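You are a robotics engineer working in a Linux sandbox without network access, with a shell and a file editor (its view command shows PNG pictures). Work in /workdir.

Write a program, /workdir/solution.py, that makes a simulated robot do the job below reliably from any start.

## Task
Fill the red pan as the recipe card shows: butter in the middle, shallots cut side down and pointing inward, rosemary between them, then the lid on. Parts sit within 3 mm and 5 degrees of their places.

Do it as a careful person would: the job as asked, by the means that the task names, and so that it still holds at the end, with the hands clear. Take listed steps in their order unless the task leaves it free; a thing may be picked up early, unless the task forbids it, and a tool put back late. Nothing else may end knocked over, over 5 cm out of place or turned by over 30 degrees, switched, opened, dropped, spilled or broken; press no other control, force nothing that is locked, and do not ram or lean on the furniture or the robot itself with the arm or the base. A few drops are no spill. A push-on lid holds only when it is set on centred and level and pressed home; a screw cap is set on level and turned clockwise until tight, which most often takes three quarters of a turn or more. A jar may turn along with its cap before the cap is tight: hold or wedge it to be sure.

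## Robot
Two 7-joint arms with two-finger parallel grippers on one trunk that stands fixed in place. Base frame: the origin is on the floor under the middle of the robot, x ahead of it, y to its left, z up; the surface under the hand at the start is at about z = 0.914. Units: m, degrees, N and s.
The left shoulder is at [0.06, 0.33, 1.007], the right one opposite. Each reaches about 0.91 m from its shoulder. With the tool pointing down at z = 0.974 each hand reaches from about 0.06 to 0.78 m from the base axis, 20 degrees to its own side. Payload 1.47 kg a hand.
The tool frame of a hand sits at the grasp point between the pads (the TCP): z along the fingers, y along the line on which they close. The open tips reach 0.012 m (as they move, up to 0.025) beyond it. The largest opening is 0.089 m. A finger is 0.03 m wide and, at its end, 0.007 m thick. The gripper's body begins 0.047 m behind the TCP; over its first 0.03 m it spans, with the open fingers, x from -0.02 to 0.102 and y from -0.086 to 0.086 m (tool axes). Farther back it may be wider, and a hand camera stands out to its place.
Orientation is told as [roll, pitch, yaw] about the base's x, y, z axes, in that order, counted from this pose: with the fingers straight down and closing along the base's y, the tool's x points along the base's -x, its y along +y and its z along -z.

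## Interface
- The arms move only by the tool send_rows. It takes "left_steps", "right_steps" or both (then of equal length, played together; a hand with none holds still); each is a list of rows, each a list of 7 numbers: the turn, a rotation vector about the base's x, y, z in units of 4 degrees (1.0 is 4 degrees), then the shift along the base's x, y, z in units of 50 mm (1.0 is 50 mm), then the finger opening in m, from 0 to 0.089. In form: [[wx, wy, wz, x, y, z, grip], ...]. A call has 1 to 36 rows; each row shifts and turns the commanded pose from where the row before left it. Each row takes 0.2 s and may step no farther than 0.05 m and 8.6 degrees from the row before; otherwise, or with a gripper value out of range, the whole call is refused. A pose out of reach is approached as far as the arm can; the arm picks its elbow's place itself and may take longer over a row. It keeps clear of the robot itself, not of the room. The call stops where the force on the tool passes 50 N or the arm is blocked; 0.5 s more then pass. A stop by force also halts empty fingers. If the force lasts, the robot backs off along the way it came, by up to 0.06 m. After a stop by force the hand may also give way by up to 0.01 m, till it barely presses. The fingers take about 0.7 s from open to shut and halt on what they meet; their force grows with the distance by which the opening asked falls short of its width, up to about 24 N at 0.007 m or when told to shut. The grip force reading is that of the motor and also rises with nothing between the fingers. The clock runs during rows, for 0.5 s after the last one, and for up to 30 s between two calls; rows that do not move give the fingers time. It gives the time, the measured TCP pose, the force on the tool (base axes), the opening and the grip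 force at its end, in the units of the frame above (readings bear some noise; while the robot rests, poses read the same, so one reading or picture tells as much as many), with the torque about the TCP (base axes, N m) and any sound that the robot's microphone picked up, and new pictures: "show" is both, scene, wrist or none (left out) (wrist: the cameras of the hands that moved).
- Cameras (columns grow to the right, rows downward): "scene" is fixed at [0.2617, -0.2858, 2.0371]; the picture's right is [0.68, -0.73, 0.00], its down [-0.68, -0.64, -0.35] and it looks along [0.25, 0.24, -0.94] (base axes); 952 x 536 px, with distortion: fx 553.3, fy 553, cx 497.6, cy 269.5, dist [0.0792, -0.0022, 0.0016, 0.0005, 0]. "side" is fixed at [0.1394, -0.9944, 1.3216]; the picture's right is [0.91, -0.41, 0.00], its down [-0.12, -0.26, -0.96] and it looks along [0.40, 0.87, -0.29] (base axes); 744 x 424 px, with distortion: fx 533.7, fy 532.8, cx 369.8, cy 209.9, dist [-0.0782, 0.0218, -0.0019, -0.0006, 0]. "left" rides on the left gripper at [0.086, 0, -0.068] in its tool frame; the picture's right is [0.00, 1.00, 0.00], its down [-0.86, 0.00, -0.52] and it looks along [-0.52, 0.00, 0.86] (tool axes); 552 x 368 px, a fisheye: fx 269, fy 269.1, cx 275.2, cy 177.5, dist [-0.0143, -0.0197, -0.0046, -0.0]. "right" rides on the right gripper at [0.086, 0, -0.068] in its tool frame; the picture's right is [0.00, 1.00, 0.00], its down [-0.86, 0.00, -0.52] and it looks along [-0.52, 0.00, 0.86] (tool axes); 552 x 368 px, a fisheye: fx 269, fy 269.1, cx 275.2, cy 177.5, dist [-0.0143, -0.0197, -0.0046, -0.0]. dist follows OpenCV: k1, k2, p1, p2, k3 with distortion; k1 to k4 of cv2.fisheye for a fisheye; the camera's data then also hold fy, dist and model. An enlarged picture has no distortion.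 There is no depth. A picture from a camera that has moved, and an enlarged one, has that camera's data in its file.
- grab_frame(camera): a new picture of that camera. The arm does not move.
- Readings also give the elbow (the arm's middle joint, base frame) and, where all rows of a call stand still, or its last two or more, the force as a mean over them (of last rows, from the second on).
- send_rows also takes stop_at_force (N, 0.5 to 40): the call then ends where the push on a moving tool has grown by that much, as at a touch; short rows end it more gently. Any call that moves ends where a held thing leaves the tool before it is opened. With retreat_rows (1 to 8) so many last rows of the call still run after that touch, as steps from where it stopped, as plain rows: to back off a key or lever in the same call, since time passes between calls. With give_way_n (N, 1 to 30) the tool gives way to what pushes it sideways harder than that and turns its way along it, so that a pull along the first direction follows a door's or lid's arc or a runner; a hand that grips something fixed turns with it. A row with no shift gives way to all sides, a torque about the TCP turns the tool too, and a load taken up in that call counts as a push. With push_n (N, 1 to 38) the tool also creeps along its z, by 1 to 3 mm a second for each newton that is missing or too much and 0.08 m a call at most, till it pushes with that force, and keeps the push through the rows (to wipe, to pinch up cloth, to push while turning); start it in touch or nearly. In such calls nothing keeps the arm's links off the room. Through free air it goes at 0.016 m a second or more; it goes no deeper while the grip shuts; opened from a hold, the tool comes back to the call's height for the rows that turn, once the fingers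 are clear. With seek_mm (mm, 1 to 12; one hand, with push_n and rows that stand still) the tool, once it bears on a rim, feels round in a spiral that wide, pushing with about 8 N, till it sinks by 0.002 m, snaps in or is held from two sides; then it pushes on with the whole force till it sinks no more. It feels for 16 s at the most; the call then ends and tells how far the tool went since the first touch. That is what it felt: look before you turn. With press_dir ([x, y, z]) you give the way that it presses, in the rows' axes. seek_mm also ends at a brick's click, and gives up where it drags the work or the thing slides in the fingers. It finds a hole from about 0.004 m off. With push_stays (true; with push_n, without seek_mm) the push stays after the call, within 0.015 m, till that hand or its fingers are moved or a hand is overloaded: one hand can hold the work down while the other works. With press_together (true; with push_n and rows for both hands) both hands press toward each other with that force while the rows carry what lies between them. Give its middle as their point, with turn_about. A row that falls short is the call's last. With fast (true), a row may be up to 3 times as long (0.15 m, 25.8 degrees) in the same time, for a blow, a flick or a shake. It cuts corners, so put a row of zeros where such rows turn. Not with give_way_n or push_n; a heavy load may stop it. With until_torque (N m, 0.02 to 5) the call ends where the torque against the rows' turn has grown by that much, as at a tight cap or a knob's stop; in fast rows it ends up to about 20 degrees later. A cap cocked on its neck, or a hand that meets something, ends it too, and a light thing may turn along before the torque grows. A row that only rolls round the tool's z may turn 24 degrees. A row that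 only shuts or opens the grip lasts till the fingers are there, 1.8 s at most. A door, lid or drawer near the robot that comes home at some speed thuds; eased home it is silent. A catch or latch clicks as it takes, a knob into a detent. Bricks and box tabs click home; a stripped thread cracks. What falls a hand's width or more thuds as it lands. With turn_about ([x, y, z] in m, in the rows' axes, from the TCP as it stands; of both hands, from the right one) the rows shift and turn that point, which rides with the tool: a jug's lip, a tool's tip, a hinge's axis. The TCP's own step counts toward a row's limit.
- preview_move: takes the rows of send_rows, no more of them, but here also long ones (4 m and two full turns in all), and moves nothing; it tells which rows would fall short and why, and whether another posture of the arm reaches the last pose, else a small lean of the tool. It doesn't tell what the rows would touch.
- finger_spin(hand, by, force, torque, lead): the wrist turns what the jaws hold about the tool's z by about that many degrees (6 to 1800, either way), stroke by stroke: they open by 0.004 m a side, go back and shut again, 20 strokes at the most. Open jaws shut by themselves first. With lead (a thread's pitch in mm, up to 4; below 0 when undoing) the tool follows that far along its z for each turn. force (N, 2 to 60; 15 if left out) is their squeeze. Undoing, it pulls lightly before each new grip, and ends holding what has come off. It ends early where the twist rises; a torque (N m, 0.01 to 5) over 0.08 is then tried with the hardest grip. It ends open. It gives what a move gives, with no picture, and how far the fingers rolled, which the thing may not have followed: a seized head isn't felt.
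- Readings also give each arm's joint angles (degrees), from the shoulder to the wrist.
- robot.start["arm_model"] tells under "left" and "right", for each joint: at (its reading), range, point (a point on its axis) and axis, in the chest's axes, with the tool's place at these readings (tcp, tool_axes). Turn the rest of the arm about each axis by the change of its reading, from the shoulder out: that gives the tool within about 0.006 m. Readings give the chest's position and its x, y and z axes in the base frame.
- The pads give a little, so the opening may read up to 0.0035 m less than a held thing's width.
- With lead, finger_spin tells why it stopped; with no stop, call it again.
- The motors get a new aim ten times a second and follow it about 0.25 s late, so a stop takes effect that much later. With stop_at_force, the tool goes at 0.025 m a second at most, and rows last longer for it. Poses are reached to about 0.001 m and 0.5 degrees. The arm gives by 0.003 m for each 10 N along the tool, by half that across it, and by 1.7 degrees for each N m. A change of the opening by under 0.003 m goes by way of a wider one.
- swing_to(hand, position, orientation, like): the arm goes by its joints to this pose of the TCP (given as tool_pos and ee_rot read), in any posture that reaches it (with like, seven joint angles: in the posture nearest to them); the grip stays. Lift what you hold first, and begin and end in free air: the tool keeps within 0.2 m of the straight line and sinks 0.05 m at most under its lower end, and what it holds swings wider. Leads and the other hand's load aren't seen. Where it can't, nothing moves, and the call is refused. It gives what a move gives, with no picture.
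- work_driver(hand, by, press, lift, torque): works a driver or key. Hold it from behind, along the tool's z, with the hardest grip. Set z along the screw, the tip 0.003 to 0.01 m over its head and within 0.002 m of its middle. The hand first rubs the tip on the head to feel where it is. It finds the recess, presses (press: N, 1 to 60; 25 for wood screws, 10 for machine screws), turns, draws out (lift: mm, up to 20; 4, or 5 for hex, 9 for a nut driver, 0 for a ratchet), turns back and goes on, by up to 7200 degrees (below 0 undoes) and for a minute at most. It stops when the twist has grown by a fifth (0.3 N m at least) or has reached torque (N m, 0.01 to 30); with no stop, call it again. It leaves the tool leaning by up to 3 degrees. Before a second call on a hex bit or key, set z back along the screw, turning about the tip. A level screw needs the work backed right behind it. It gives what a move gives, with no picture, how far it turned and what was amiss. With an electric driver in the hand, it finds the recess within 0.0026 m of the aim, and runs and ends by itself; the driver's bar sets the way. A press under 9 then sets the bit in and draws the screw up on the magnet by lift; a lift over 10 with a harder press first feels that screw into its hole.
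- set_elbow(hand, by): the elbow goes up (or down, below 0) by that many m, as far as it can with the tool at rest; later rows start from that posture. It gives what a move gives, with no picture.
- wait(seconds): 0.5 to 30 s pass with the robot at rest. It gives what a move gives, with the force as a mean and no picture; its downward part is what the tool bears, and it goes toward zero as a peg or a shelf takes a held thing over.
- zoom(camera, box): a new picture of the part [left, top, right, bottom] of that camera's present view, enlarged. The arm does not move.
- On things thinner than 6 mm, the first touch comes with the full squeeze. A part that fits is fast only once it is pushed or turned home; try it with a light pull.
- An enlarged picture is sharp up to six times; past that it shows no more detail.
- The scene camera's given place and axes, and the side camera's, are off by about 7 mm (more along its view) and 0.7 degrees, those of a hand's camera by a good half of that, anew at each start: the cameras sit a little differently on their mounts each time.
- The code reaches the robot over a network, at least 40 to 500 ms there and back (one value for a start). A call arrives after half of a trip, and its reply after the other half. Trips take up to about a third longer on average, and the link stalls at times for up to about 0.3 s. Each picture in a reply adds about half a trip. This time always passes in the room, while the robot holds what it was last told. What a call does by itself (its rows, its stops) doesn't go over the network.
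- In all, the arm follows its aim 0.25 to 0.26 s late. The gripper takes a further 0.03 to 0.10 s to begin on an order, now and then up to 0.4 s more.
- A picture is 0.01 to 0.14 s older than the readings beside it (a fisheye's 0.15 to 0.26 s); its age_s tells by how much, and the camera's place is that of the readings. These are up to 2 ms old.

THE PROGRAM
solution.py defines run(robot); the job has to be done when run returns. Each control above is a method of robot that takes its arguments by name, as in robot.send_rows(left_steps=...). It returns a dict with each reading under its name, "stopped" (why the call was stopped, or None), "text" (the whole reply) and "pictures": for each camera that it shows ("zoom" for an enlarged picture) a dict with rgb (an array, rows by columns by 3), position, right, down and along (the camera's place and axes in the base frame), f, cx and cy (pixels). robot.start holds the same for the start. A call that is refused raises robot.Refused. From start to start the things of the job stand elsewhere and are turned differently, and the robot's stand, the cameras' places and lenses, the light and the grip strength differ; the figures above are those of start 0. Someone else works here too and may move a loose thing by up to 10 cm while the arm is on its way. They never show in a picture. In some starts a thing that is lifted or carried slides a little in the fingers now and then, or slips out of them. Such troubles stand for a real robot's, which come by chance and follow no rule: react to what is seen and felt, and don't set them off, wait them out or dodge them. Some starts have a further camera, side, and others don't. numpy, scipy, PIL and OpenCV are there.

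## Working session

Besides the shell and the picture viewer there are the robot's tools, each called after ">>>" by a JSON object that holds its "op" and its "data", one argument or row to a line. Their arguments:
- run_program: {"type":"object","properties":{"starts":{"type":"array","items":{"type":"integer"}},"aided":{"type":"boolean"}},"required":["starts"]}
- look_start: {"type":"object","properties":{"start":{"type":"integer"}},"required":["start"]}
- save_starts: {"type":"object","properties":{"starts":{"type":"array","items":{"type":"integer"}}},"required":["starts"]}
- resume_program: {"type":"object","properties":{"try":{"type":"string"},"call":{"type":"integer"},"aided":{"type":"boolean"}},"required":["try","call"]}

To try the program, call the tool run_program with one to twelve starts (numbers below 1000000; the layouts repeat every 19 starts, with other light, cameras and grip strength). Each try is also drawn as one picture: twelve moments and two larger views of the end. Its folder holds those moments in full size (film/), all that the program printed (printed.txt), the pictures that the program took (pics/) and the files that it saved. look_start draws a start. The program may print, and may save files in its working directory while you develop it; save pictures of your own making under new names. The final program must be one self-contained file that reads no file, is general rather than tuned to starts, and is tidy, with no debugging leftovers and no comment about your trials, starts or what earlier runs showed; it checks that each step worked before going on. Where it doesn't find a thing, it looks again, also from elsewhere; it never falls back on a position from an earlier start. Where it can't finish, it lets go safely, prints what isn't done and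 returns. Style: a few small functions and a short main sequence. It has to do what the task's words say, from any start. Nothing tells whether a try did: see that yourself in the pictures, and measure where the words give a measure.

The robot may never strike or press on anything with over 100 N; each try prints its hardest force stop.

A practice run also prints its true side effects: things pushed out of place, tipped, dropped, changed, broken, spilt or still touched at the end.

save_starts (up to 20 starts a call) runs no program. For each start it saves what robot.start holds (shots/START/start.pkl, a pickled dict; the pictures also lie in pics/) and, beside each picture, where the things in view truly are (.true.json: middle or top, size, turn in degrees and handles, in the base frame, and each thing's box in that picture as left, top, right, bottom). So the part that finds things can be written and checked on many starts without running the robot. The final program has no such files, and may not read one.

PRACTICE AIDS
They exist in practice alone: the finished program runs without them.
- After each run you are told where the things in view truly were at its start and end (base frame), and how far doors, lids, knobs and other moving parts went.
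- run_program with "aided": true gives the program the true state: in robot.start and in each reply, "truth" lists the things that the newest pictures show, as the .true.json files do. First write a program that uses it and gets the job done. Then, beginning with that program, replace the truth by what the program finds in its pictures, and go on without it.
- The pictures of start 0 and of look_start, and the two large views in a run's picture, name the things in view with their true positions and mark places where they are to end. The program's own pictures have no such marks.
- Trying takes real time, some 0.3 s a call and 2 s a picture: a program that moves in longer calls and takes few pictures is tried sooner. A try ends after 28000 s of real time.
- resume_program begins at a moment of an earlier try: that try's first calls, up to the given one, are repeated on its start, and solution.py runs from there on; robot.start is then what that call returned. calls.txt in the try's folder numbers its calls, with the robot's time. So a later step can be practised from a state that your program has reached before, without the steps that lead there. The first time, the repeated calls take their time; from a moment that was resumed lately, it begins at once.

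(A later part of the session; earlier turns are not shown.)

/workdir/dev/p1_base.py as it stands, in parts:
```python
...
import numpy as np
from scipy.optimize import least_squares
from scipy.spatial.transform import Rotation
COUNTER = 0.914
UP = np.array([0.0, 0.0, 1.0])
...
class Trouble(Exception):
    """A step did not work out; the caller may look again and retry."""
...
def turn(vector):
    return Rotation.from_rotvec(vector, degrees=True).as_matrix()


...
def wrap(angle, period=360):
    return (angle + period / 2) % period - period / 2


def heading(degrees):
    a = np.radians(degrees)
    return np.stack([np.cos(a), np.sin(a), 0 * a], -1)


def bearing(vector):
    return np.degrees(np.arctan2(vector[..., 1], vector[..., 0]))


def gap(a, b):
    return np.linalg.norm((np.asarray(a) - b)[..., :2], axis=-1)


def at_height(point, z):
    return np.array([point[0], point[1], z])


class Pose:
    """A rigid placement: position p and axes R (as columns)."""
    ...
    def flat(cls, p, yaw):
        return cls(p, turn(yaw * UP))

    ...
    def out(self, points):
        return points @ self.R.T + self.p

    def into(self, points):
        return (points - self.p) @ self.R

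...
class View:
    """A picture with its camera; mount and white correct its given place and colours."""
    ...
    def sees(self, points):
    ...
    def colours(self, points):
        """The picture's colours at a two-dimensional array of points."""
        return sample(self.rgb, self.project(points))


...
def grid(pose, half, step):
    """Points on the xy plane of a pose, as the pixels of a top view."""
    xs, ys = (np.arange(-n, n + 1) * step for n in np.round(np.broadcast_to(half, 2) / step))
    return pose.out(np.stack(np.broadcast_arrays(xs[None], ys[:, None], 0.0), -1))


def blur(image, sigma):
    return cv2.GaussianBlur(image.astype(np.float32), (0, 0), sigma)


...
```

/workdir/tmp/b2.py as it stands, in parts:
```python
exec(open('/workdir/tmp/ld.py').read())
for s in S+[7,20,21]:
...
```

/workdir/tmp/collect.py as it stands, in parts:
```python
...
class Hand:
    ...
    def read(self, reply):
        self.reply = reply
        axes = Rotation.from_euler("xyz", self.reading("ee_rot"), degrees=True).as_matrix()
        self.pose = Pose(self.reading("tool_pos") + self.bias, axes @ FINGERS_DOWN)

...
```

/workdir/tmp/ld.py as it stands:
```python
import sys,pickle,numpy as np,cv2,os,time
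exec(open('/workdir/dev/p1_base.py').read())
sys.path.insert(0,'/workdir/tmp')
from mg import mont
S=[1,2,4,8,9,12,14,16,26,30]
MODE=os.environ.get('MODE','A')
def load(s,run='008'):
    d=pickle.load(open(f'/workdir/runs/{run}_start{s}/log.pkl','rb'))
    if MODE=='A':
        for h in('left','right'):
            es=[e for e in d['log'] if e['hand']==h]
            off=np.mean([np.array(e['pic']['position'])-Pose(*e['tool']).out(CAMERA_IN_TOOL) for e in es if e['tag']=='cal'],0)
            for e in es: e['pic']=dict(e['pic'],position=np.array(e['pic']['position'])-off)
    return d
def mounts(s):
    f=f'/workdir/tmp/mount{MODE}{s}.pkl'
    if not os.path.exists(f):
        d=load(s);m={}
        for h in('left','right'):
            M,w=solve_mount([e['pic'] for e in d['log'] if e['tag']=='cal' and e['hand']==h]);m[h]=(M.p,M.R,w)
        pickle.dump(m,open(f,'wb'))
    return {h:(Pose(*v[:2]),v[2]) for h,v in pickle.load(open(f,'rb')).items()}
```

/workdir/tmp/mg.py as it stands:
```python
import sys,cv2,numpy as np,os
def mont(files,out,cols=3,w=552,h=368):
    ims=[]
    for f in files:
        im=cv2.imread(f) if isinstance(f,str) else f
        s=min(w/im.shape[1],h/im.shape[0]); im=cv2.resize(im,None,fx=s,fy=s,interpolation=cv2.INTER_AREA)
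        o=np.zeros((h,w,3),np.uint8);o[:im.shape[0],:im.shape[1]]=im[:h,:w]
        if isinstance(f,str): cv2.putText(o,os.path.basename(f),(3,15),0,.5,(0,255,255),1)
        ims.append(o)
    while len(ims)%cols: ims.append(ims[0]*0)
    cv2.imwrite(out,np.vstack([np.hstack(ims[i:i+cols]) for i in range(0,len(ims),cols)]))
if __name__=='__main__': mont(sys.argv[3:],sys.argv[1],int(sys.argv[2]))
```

View /workdir/tmp/a.png

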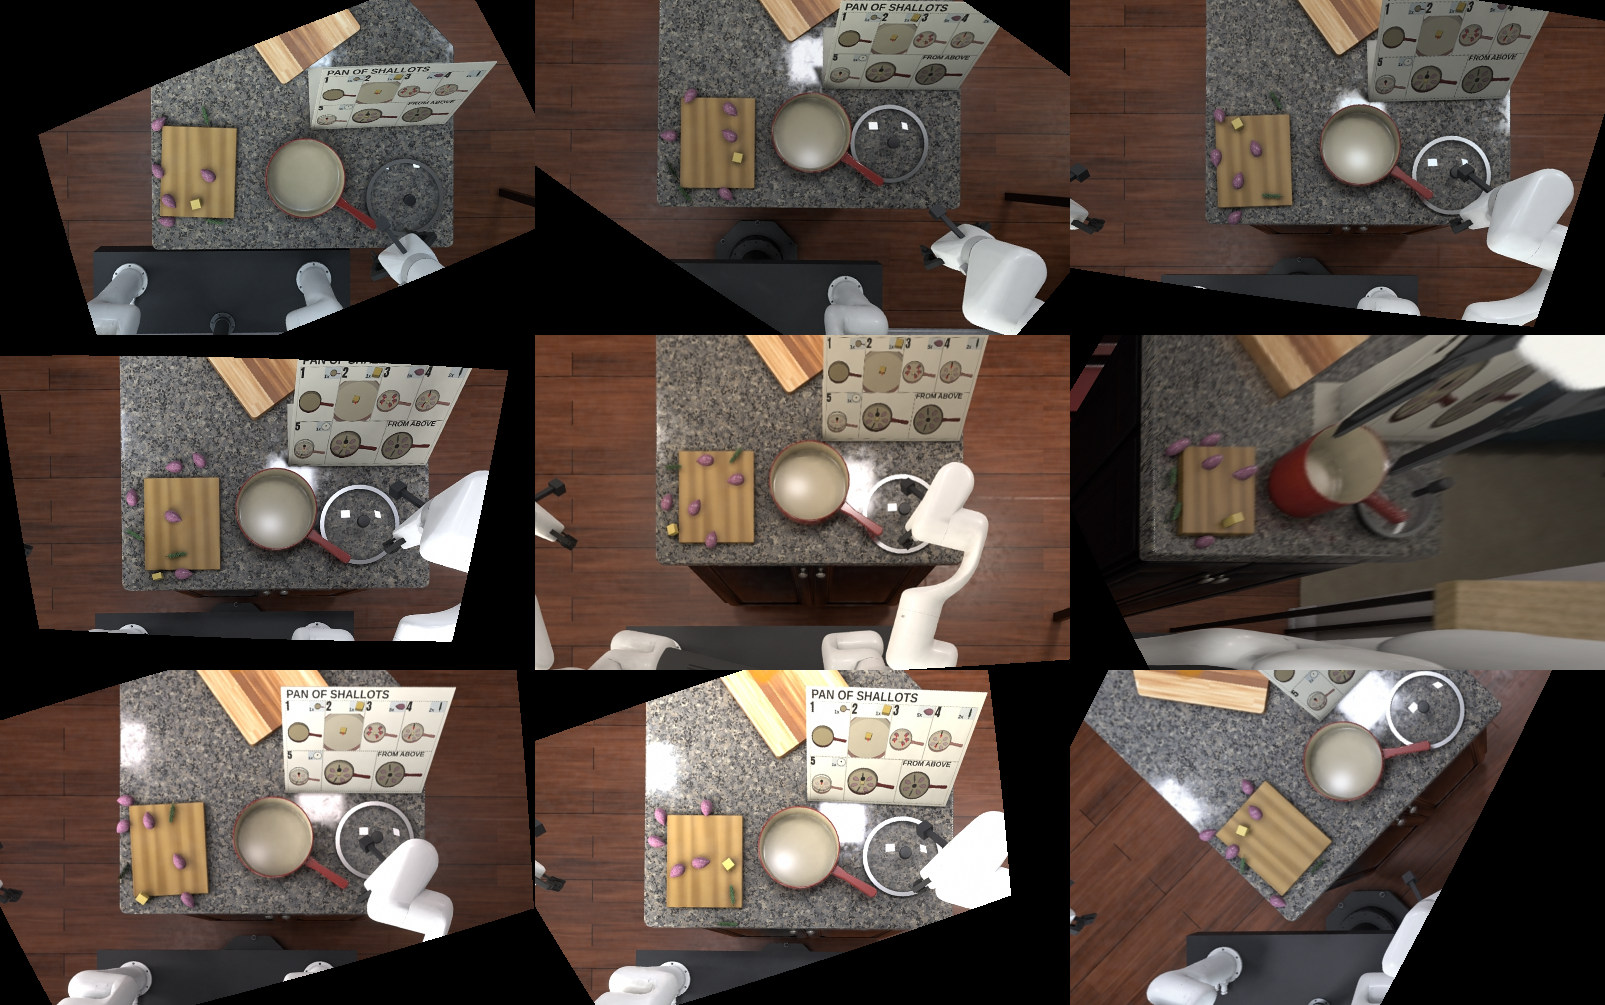

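```bash
cd /workdir && cat > tmp/b3.py <<'E'
exec(open('/workdir/tmp/ld.py').read())
outs=[]
for s in (4,26):
    m=mounts(s);d=load(s);p=[t for t in d['truth'] if 'enamel' in t['name']][0]
    pan=at_height(np.array(p['centre'])-.0725*heading(p['yaw']),.964);P=Pose.flat(pan,p['yaw'])
    for e in [e for e in d['log'] if e['tag']=='cal' and e['hand']=='right'][:4]:
        v=View(e['pic'],*m['right']);G=grid(Pose(P.out(np.array([.19,0,0])),P.R),(.1,.04),.0004)
        im=np.ascontiguousarray(np.uint8(np.clip(v.colours(G)*90*v.sees(G)[...,None],0,255))[...,::-1])
        cv2.line(im,(0,100),(500,100),(0,255,0));cv2.putText(im,str(P.into(v.pose.p).round(2)),(3,15),0,.5,(0,255,255));outs.append(im)
    vs=[View(e['pic'],*m['right']) for e in d['log'] if e['tag']=='cal' and e['hand']=='right']
    r=np.arange(110,126,1.)/1000;a=heading(np.arange(0,360,3.))
    for v in vs[:3]:
        Q=P.out(a[:,None]*r[:,None]);ok=v.sees(Q).all(1);c=v.colours(Q)[ok];n=c/c.mean(-1,keepdims=True)
        print(s,ok.sum(),np.median(n[...,0]-n[...,1],0).round(2))
for s in S[:8]:
    m=mounts(s);d=load(s);e=[e for e in d['log'] if e['tag']=='knob'][0];v=View(e['pic'],*m['right']);l=[t for t in d['truth'] if 'lid' in t['name']][0]
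    G=grid(Pose(at_height(l['centre'],.966)),(.05,.02),.0002);c=v.colours(G).mean(-1);print(s,np.percentile(c[50:150,200:300],[5,50,95]).round(2),np.percentile(c[:,:120],[5,25,50]).round(2))
    im=cv2.applyColorMap(np.uint8(np.clip(c*200,0,255)),cv2.COLORMAP_JET);cv2.circle(im,(250,100),85,(255,255,255));outs.append(im)
mont(outs,'tmp/c.png',4,450,181)
E
python tmp/b3.py
```

```text
4 113 [0.05 0.05 0.06 0.07 0.1  0.2  0.4  0.59 0.58 0.54 0.37 0.2  0.08 0.03
 0.02 0.01]
4 85 [ 0.06  0.06  0.06  0.07  0.1   0.15  0.22  0.34  0.45  0.37  0.23  0.11
  0.04  0.02 -0.   -0.01]
4 70 [0.07 0.07 0.07 0.08 0.11 0.18 0.28 0.4  0.5  0.47 0.3  0.16 0.04 0.02
 0.01 0.  ]
26 101 [0.04 0.04 0.05 0.07 0.11 0.18 0.31 0.51 0.58 0.53 0.4  0.29 0.2  0.13
 0.09 0.05]
26 69 [ 0.06  0.06  0.06  0.06  0.1   0.2   0.36  0.5   0.55  0.45  0.24  0.08
  0.02  0.   -0.    0.  ]
26 64 [ 0.07  0.06  0.07  0.08  0.13  0.25  0.43  0.58  0.61  0.5   0.29  0.11
  0.03  0.   -0.   -0.  ]
1 [0.52 0.59 0.68] [0.67 0.81 0.94]
2 [0.5  0.58 0.67] [0.59 0.84 0.99]
4 [0.47 0.53 0.6 ] [0.65 0.8  0.89]
8 [0.6  0.65 0.7 ] [0.84 1.05 1.19]
9 [0.55 0.6  0.66] [0.76 0.92 1.03]
12 [0.58 0.62 0.7 ] [0.82 0.99 1.11]
14 [0.56 0.61 0.67] [0.89 1.07 1.21]
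16 [0.55 0.6  0.65] [0.88 1.07 1.21]
```

View /workdir/tmp/c.png

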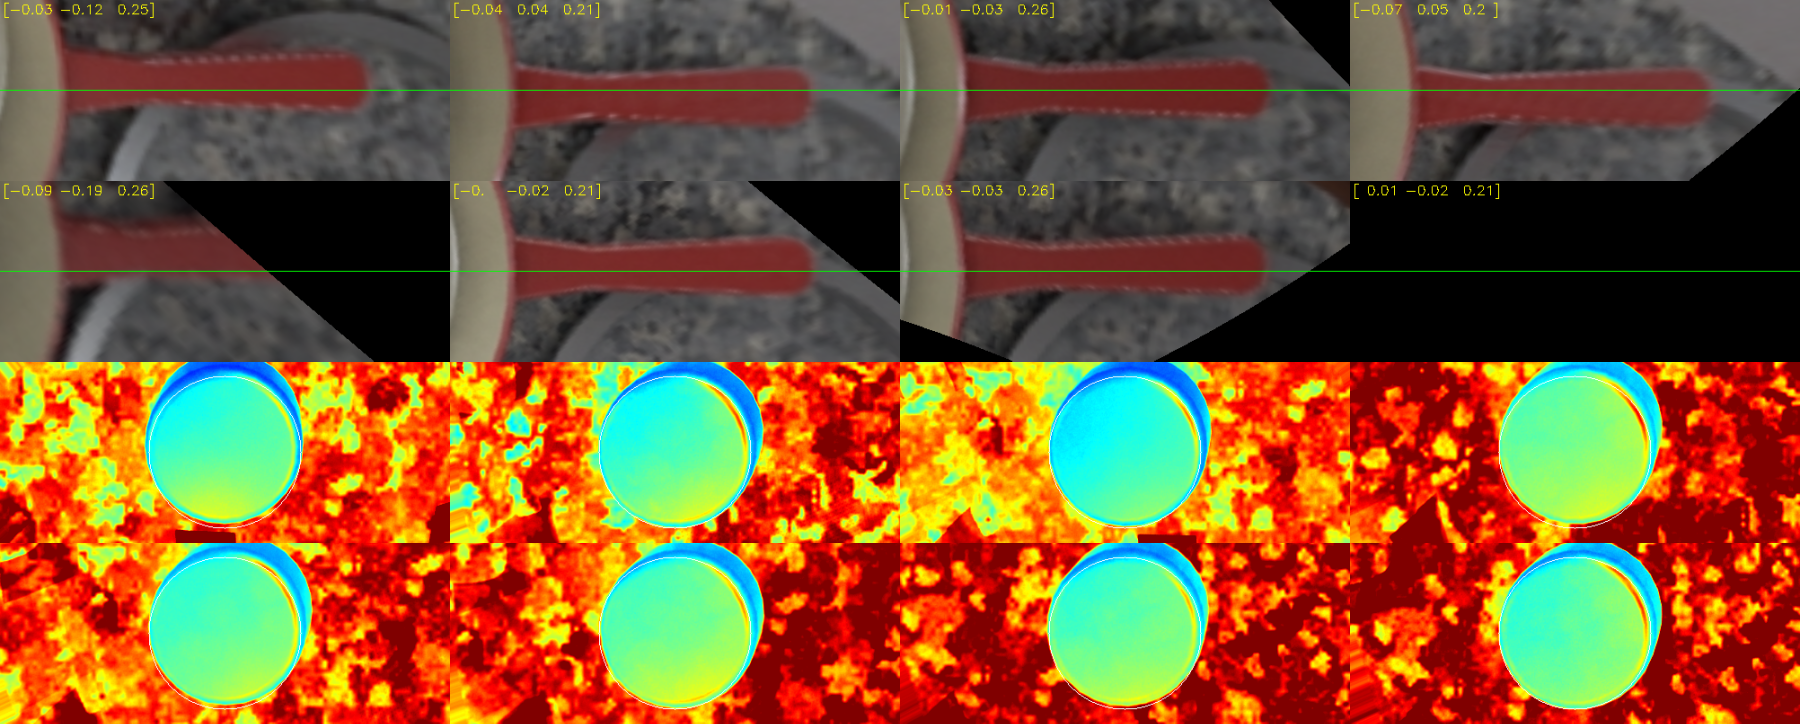

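```bash
cd /workdir && cat > dev/p3_see.py <<'E'


# ------------------------------------------------------------------ things

def revolved(xs, radii, sweep=360, height=1.0, base=0.0):
    """Points on a body of revolution about x, from its profile in mm."""
    x = np.union1d(xs, np.arange(xs[0], xs[-1], 3.0))
    ring = np.roll(heading(np.arange(0, sweep + 1, 15)), 1, -1) * [0, 1, height]
    points = np.interp(x, xs, radii)[:, None, None] * ring + x[:, None, None] * [1, 0, 0] + base * UP
    return points.reshape(-1, 3) / 1000


def block(size, rounding):
    """Points on a box with rounded edges, from its size in mm."""
    core = np.array(size) / 2 - rounding
    marks = [np.r_[-half - rounding, np.linspace(-half, half, 7), half + rounding] for half in core]
    points = np.array([p for p in itertools.product(*marks) if (np.abs(p) > core).any()])
    outward = points - np.clip(points, -core, core)
    return (points - outward + rounding * outward / np.linalg.norm(outward, axis=1)[:, None]) / 1000


SHALLOT = revolved([-26.7, -26, -24, -21, -17, -12, -7, -2, 3, 8, 13, 18, 26.7],
                   [0, 5.7, 9.3, 12.3, 14.5, 16.2, 16.7, 16.4, 15.5, 13.8, 11.4, 8, 1.2], 180, 1.13, -9.5)
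BODY = {"butter": block((28, 28, 17), 1.5), "shallot": SHALLOT, "rosemary": revolved([-36, 36], [8, 8])}
LOOKS = {**BODY, "board": block((230, 280, 12), 2),
         "rosemary": revolved([-26, -19, -10, 15, 28, 33], [1, 6, 6.8, 6.3, 4.7, 1.5])}
AREA = {"butter": 1050e-6, "shallot": 1400e-6, "rosemary": 680e-6, "board": 0.065}
BOARD_TOP, PAN_FLOOR, PAN_RIM, HANDLE_MIDDLE, KNOB_MIDDLE = COUNTER + np.array([12, 5, 50, 42, 45]) / 1000
PART_MIDDLE = COUNTER + 0.016
RIM_RADIUS = 0.1158


# -------------------------------------------------------------- perception

def coloured(view, points, kind):
    """Where a top view shows the colour of this kind of thing."""
    rgb = blur(view.colours(points), 1)
    light = rgb.mean(-1)
    r, g, b = np.moveaxis(rgb, -1, 0) / (light + 0.03)
    return view.sees(points) & {
        "butter": (2 * g - r - b > 0.21) & (g - r < 0.06) & (r - b > 0.25) & (light > 0.5),
        "shallot": b - g + 0.3 * np.minimum(r - g, 0.3) > 0.15,
        "rosemary": (g - np.maximum(r, b) > 0.07) & (light < 1.6),
        "board": (g - b > 0.15) & (r - g > 0.1) & (r - g < 1.3 * (g - b)),
        "enamel": (r - b > 0.04) & (r - b < 0.33) & (light > 1.15),
        "red": (r - g > 0.35) & (abs(g - b) < 0.2 * (r - g)),
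    }[kind]


def disc(diameter):
    return cv2.getStructuringElement(cv2.MORPH_ELLIPSE, (int(diameter) | 1,) * 2)


def patches(view, points, kind):
    """The patches in a top view that may be of this kind, as (flat pose, outline)."""
    step = gap(points[0, 0], points[0, 1])
    mask = np.uint8(coloured(view, points, kind))
    if kind == "rosemary":
        mask = cv2.morphologyEx(cv2.morphologyEx(mask, cv2.MORPH_OPEN, disc(0.001 / step)),
                                cv2.MORPH_CLOSE, disc(0.004 / step))
    mask = cv2.morphologyEx(mask, cv2.MORPH_OPEN, disc(0.003 / step))
    inner = cv2.erode(np.uint8(view.sees(points)), disc(5), borderValue=0) > 0
    for contour in cv2.findContours(mask, cv2.RETR_EXTERNAL, cv2.CHAIN_APPROX_NONE)[0]:
        share = cv2.contourArea(contour) * step ** 2 / AREA[kind]
        if not 0.3 < share < 4:
            continue
        inside = points[cv2.drawContours(0 * mask, [contour], 0, 1, -1) > 0]
        axis = np.linalg.eigh(np.cov(inside.T))[1][:, -1]
        x, y = contour[::max(1, len(contour) // 120), 0].T
        for piece in np.array_split(inside[np.argsort(inside @ axis)], max(1, int(share + 0.35))):
            axis = np.linalg.eigh(np.cov(piece.T))[1][:, -1]
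            yield Pose.flat(piece.mean(0), bearing(axis)), points[y, x][inner[y, x]]


def off_silhouette(points, eye, outline):
    """How far (mm) each point of an outline lies outside a convex body seen from the eye."""
    shadow = (eye + (points - eye) * (outline[0, 2] - eye[2]) / (points[:, 2:] - eye[2]))[:, :2] * 1000
    hull = shadow[cv2.convexHull(np.float32(shadow), returnPoints=False)[:, 0]]
    normals = heading(bearing(np.roll(hull, -1, 0) - hull) - 90)[:, :2]
    return (outline[:, :2] * 1000 @ normals.T - (hull * normals).sum(1)).max(1)


def fit_silhouettes(kind, outlines, pose, free, scales=(3, 0.5)):
    """The pose whose silhouettes follow the (eye, outline) pairs, and the share of them that it misses."""
    def nudged(values):
        step = np.zeros(6)
        step[free] = values
        return pose.nudged(step)

    def misfit(values):
        points = nudged(values).out(LOOKS[kind])
        return np.concatenate([off_silhouette(points, *pair) for pair in outlines] + [0.02 * values])

    values = np.zeros(len(free))
    for scale in scales:
        values = least_squares(misfit, values, loss="cauchy", f_scale=scale, max_nfev=25, xtol=1e-3,
                               jac=lambda v: approx_fprime(v, misfit, 0.02)).x
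    return nudged(values), np.mean(1 - np.exp(-misfit(values) ** 2))


def needle_lean(view, pose):
    """Above 0 if a sprig's needles fan out toward the +x of the pose, below 0 if the other way."""
    points = grid(pose, (0.024, 0.007), 0.00025)
    across, along = np.gradient(np.log(blur(view.colours(points).mean(-1), 1) + 0.1))
    return -(along * across * np.sign(pose.into(points)[..., 1])).sum() / (along ** 2 + across ** 2).sum()


def upright(kind, pose):
    """The most upright of the poses in which a part looks the same."""
    if kind == "rosemary":
        x = pose.R[:, 0]
        y = heading(pose.yaw + 90)
        return Pose(pose.p, np.array([x, y, np.cross(x, y)]).T)
    if kind == "butter" and pose.tilt > 90:
        return Pose(pose.p, pose.R @ turn([180, 0, 0]))
    return pose


def measure_part(kind, views, near, ground):
    """The pose of the part that the close-ups show near a point; ground gives the height under it."""
    points = grid(Pose(at_height(near, PART_MIDDLE)), 0.075, 0.0003)
    outlines, guesses = [], []
    for view in views:
        found = [patch for patch in patches(view, points, kind) if len(patch[1]) > 20]
        if not found:
            raise Trouble(f"no {kind} is in view where it was expected")
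        guess, outline = min(found, key=lambda patch: gap(patch[0].p, near))
        guesses.append(guess)
        outlines.append((view.pose.p, outline[gap(outline, guess.p) < 0.04]))
    middle, yaw = np.mean([guess.p for guess in guesses], 0), guesses[0].yaw
    starts = {"butter": itertools.product((0, 45, 90, 135), (0, -45, 45, 90)),
              "shallot": itertools.product((0, 180), (0, -25, 25)), "rosemary": ((0, 0), (180, 0))}[kind]
    fits = [fit_silhouettes(kind, outlines, Pose(middle, turn((yaw + spin) * UP) @ turn([roll, 0, 0])), range(6))
            for spin, roll in starts]
    if kind == "rosemary":
        fits = [fit for fit in fits if sum(needle_lean(view, upright(kind, fit[0])) for view in views) > 0] or fits
    pose, missed = min(fits, key=lambda fit: fit[1])
    pose = upright(kind, pose)
    lying = Pose.flat(at_height(pose.p, ground(pose.p) - BODY[kind][:, 2].min()), pose.yaw)
    lying, missed_lying = fit_silhouettes(kind, outlines, lying, [0, 1, 5])
    return pose, missed, lying, missed_lying
E
sed -i 's/^from scipy.optimize import least_squares/from scipy.optimize import approx_fprime, least_squares/' dev/p1_base.py
cat > tmp/c1.py <<'E'
exec(open('/workdir/tmp/ld.py').read());exec(open('/workdir/dev/p3_see.py').read())
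K=sys.argv[1].split(',')
for s in S:
    m=mounts(s);d=load(s);E=[e for e in d['log'] if e['tag']=='part']
    for a,b in zip(E[::2],E[1::2]):
        t=a['t'];kind=t['name'].split()[0];c=np.array(t['centre'])
        if kind not in K: continue
        vs=[View(e['pic'],*m['left']) for e in(a,b)];t0=time.time()
        try: p,mi,l,ml=measure_part(kind,vs,c+[.005,-.005,0],lambda p:BOARD_TOP if p[2]>.931 else COUNTER)
        except Trouble as x: print(s,kind,x);continue
        per=90 if kind=='butter' else 360
        f=lambda p:'%5.1f %5.1f %5.1f y%6.1f'%(*((p.p-c)*1000),wrap(p.yaw-t['yaw'],per))
        print('%2d %s t%3d/%5.1f |'%(s,kind[:4],t['tilt'],p.tilt),f(p),'%.2f |'%mi,f(l),'%.2f'%ml,'%.1fs'%(time.time()-t0))
E
(OMP_NUM_THREADS=1 python tmp/c1.py shallot > tmp/A.txt 2>&1 &  OMP_NUM_THREADS=1 python tmp/c1.py butter,rosemary > tmp/B.txt 2>&1; wait); cat tmp/A.txt tmp/B.txt
```

```text
 1 shal t  0/  2.4 |  -0.5   0.3  -0.0 y  -0.1 0.06 |  -0.1   0.2   0.5 y   0.0 0.07 1.3s
 1 shal t 22/ 20.0 |   0.5  -0.3   1.0 y  -1.1 0.06 |   0.9  -2.8   5.5 y  -3.4 0.30 1.1s
 1 shal t 22/ 21.7 |   0.6  -0.3   1.0 y   0.1 0.10 |  -3.8  -1.8  -6.5 y   4.2 0.59 1.1s
 1 shal t  0/ 22.5 |  -4.0  -0.2  -0.8 y  -0.9 0.16 |  -0.8  -0.3   0.5 y  -1.2 0.23 1.1s
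 1 shal t  0/  2.4 |  -0.5  -0.1   0.1 y  -0.2 0.03 |  -0.5   0.1   0.5 y   0.2 0.05 1.2s
 2 shal t 25/ 24.2 |  -0.6  -0.7  -0.5 y  -0.1 0.08 |  -3.9   0.4   1.5 y   5.9 0.43 1.2s
 2 shal t  0/ 19.1 |   3.1  -0.8   0.8 y   0.2 0.06 |   0.1  -0.8   0.5 y  -0.0 0.10 1.4s
 2 shal t  0/  0.9 |  -0.9   0.2  -0.4 y  -0.3 0.02 |  -0.6   0.2   0.5 y   0.1 0.06 1.0s
 2 shal t 20/ 14.8 |  -0.1  -1.2   0.2 y   0.7 0.09 |   0.4   0.5  -5.5 y   5.5 0.48 1.3s
 2 shal t  0/  2.4 |  -0.7  -0.6  -0.5 y  -0.3 0.03 |  -0.1  -0.7   0.5 y   0.1 0.06 1.4s
 4 shal t  0/  1.6 |   0.8   0.1   0.4 y  -0.8 0.04 |   0.5   0.1   0.5 y  -1.0 0.05 1.3s
 4 shal t 30/ 30.3 |   0.6  -0.1   0.5 y  -0.1 0.07 |  -4.6  -0.1   0.5 y -13.1 0.45 1.5s
 4 shal t  0/  4.4 |  -0.7  -0.3   0.4 y  -0.3 0.05 |  -0.2  -0.6   0.5 y   0.2 0.07 1.2s
 4 shal t  0/  2.0 |  -0.2  -0.4   0.8 y   0.5 0.07 |  -0.4  -0.0   0.5 y   0.5 0.08 1.3s
 4 shal t  0/  3.3 |  -0.6  -0.5   0.7 y  -0.9 0.05 |  -0.1  -0.2   0.5 y  -0.4 0.06 1.5s
 8 shal t  0/  4.3 |   0.0  -0.5   0.1 y  -0.9 0.10 |  -0.6  -0.3   0.5 y  -1.5 0.13 1.4s
 8 shal t 24/ 22.2 |  -1.0  -0.3   0.7 y  -0.0 0.08 |   1.6   2.1  -5.5 y   1.4 0.60 1.6s
 8 shal t  0/  1.0 |  -0.5  -0.0  -0.4 y  -0.5 0.03 |  -0.1  -0.1   0.5 y  -0.3 0.06 1.3s
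 8 shal t  0/ 10.5 |   1.3  -0.4   1.1 y  -0.5 0.12 |  -0.3  -0.3   0.5 y  -0.1 0.15 1.4s
 8 shal t  0/ 11.8 |   0.6  -1.0   1.1 y   0.2 0.11 |  -1.0   0.1   0.5 y   0.1 0.16 1.3s
 9 shal t  0/  5.6 |  -1.0  -0.1   0.2 y   0.5 0.03 |  -0.3  -0.1   0.5 y   0.2 0.05 1.1s
 9 shal t  0/  2.3 |   0.5  -0.2   1.3 y  -0.4 0.06 |  -0.2   0.1   0.5 y  -0.7 0.12 1.1s
 9 shal t  0/  1.3 |  -0.5   0.3   1.1 y  -0.3 0.03 |  -0.7   0.6   0.5 y  -0.4 0.05 1.3s
 9 shal t  0/  4.9 |  -1.3  -0.3   0.0 y   0.3 0.03 |  -0.5  -0.2   0.5 y   0.2 0.06 1.5s
 9 shal t  0/  4.9 |  -1.0  -0.4   0.2 y  -0.2 0.04 |  -0.5   0.0   0.5 y  -0.0 0.05 1.4s
12 shal t  0/  3.7 |  -0.4   0.1  -0.0 y   0.2 0.04 |   0.2  -0.1   0.5 y   0.1 0.05 1.1s
12 shal t  0/ 11.1 |   1.7  -0.9   1.0 y  -0.3 0.10 |  -0.1  -0.4   0.5 y  -0.5 0.12 1.4s
12 shal t 16/ 17.9 |   1.0   0.0  -0.3 y   1.0 0.08 |  -2.2  -1.4  -7.5 y  -6.4 0.49 1.7s
12 shal t  0/  6.8 |  -0.8   0.0   0.2 y   1.0 0.07 |   0.1  -0.1   0.5 y   0.6 0.10 1.4s
12 shal t  0/ 11.3 |   1.3  -0.4   0.6 y   1.4 0.05 |  -0.3  -0.1   0.5 y   1.0 0.07 1.5s
14 shal t  0/ 22.8 |   3.7  -0.1   1.3 y  -1.2 0.10 |  -0.1   0.1   0.5 y  -0.5 0.19 1.4s
14 shal t 18/ 19.0 |   0.8   0.6   0.0 y  -1.4 0.13 |  -1.5  -2.1  -4.5 y  -3.2 0.52 1.1s
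14 shal t  0/  6.5 |  -0.6  -0.8  -0.3 y  -1.3 0.06 |  -0.2  -0.0   0.5 y  -0.8 0.11 1.5s
14 shal t  0/  2.5 |  -0.5   0.3  -0.6 y  -0.8 0.04 |   0.2   0.1   0.5 y  -0.0 0.10 1.3s
14 shal t 16/ 12.8 |   0.2  -1.2   0.5 y   2.1 0.09 |  -0.1   1.1  -6.5 y   6.2 0.51 1.1s
16 shal t  0/  2.1 |   0.6   0.4   0.8 y  -0.6 0.07 |   0.2   0.5   0.5 y  -1.0 0.08 1.1s
16 shal t  0/  7.8 |   2.0  -0.2   1.0 y   0.2 0.09 |   0.8   0.1   0.5 y  -0.1 0.12 1.2s
16 shal t  0/  2.9 |   0.0   0.3  -0.3 y   0.1 0.03 |   0.6   0.2   0.5 y  -0.0 0.06 1.2s
16 shal t  0/  5.8 |  -0.8  -1.1  -0.2 y  -0.0 0.05 |  -0.0  -0.6   0.5 y  -0.3 0.08 1.0s
16 shal t 15/ 14.9 |   0.6  -0.9   0.7 y  -0.6 0.12 |  -2.5   0.8  -6.5 y  -4.7 0.50 1.1s
26 shal t  0/  4.5 |   0.2   1.3   0.6 y   0.6 0.05 |  -0.2   0.9   0.5 y   0.9 0.05 1.0s
26 shal t  0/  3.9 |  -0.6   0.5  -0.5 y  -1.0 0.03 |   0.2   0.2   0.5 y  -0.5 0.09 1.3s
26 shal t  0/ 10.1 |   2.1  -0.1   0.7 y   0.8 0.14 |   0.5   0.1   0.5 y   1.3 0.18 1.3s
26 shal t  0/  9.7 |   0.8  -0.7   0.7 y  -0.6 0.06 |  -0.2   0.4   0.5 y  -0.4 0.09 1.3s
26 shal t  0/ 11.1 |   1.2  -0.3   1.0 y  -0.8 0.07 |  -0.3   0.8   0.5 y  -1.0 0.12 1.2s
30 shal t  0/  3.0 |  -0.2  -0.2   0.5 y  -0.0 0.04 |   0.1  -0.4   0.5 y   0.1 0.04 0.9s
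30 shal t  0/  2.6 |  -0.4  -0.2  -0.4 y  -1.4 0.04 |   0.2  -0.5   0.5 y  -0.8 0.08 1.1s
30 shal t 26/ 25.2 |  -0.2   0.1   0.1 y   0.8 0.08 |  -5.8   0.8  -6.5 y  -3.3 0.48 1.1s
30 shal t  0/  5.7 |   1.1   0.1   1.1 y  -0.1 0.06 |   0.2  -0.3   0.5 y   0.1 0.09 1.1s
30 shal t  0/  9.4 |   1.7  -1.1   1.0 y   0.4 0.06 |   0.3  -0.5   0.5 y  -0.2 0.09 1.3s
 1 rose t  7/  7.4 |  -0.1  -0.0   0.1 y   0.2 0.24 |  -1.0   0.8  -3.0 y  -2.6 0.37 0.8s
 1 rose t  0/  0.2 |  -0.1  -0.6   0.1 y   0.6 0.32 |  -0.1  -0.6   0.0 y   0.5 0.32 0.7s
 1 butt t  0/  2.2 |  -0.5  -0.3   0.1 y  -0.2 0.04 |  -0.3  -0.4   0.5 y  -0.7 0.05 2.8s
 2 rose t 18/ 14.7 |  -1.4   0.3  -2.5 y   0.0 0.33 |  -1.2   1.9  -6.0 y   5.1 0.46 0.8s
 2 rose t 90/ 12.8 |  -0.5   0.3  -3.9 y  -0.4 0.47 |  -0.4   0.1   0.0 y   0.6 0.51 0.9s
 2 butt t  0/  1.2 |  -0.4  -0.2   0.2 y  -0.2 0.04 |  -0.3  -0.2   0.5 y   0.0 0.05 2.8s
 4 rose t  0/  1.3 |  -0.4  -0.5   0.3 y   0.4 0.23 |  -0.5  -0.5   0.0 y   0.2 0.24 0.8s
 4 rose t  0/  1.4 |  -0.9   0.7  -1.2 y   0.1 0.41 |  -0.6   0.4   0.0 y   0.0 0.44 0.8s
 4 butt t  0/  3.1 |  -0.2  -0.9   0.2 y   0.9 0.03 |  -0.0  -0.8   0.5 y   0.3 0.05 2.9s
 8 rose t  9/ 12.1 |  -1.5   0.1  -1.9 y   0.9 0.24 |  -2.8  -0.7  -4.0 y  -2.9 0.39 0.8s
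 8 rose t  0/  2.4 |  -1.0   0.2  -1.5 y   0.2 0.44 |  -0.6  -0.8   0.0 y   0.4 0.47 0.8s
 8 butt t 90/ 88.9 |  -1.3   0.3  -1.4 y   0.1 0.12 |  -6.2  -0.5  -5.5 y  -1.4 0.50 2.8s
 9 rose t 19/ 23.0 |   0.1   0.1  -0.7 y   2.5 0.30 |  -2.7  -1.6  -7.0 y  -5.9 0.38 0.8s
 9 rose t  0/  1.7 |  -0.9   0.4  -0.2 y   0.2 0.38 |  -0.8   0.4   0.0 y   0.1 0.39 0.8s
 9 butt t 27/ 29.1 |  -0.4  -0.2   0.0 y   0.1 0.03 |  -1.9   0.9  -5.5 y  -2.6 0.45 3.3s
12 rose t  0/  1.0 |   0.5  -0.1  -0.3 y   0.3 0.23 |   0.5  -0.1   0.0 y   0.3 0.24 0.9s
12 rose t 45/  1.7 |   0.2   0.1  -0.8 y   0.3 0.28 |   0.3   0.2   0.0 y   0.3 0.31 0.7s
12 butt t  0/  1.2 |  -0.1  -0.3   0.1 y  -0.4 0.03 |   0.1  -0.3   0.5 y  -0.4 0.03 2.8s
14 rose t 90/  2.7 |  -1.9   0.0  -3.6 y   0.8 0.51 |   0.6   0.2   0.0 y  -0.7 0.50 0.9s
14 rose t  0/  3.1 |  -1.3  -0.3  -1.1 y  -0.4 0.43 |  -1.1  -0.5   0.0 y   0.5 0.49 0.8s
14 butt t 32/ 32.4 |  -0.7   0.2  -1.0 y   0.2 0.05 |  -2.6   1.9  -9.5 y   8.8 0.52 2.5s
16 rose t  0/  1.2 |   0.0  -0.7  -0.0 y   0.4 0.27 |   0.0  -0.8   0.0 y   0.1 0.28 0.7s
16 rose t  0/  2.7 |  -0.6   0.2  -1.7 y   0.5 0.43 |   0.7   0.2   0.0 y   0.9 0.46 0.6s
16 butt t  0/  0.3 |  -0.2   0.0   0.5 y  -0.0 0.04 |  -0.2   0.0   0.5 y  -0.1 0.04 2.3s
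26 rose t 25/ 23.6 |  -0.9   0.7  -0.5 y   0.1 0.27 |  -3.2   2.1   2.0 y  -4.9 0.62 0.7s
26 rose t135/  0.5 |  -0.4  -0.1  -0.5 y  -0.7 0.29 |  -0.3  -0.1   0.0 y  -0.8 0.31 0.6s
26 butt t  0/  1.7 |  -0.4   0.6   0.3 y   0.3 0.04 |  -0.4   0.6   0.5 y   0.1 0.04 2.3s
30 rose t135/  0.9 |  -1.2  -0.2  -1.1 y  -0.2 0.26 |  -0.8  -0.5   0.0 y  -0.5 0.28 0.6s
30 rose t  0/  2.0 |  -0.5  -0.6  -0.9 y   1.2 0.44 |   0.5  -0.7   0.0 y   1.2 0.46 0.7s
30 butt t 36/ 37.1 |  -0.8  -0.6  -0.4 y   0.0 0.03 |  -2.3  -0.6  -6.5 y  -6.1 0.52 3.5s
```

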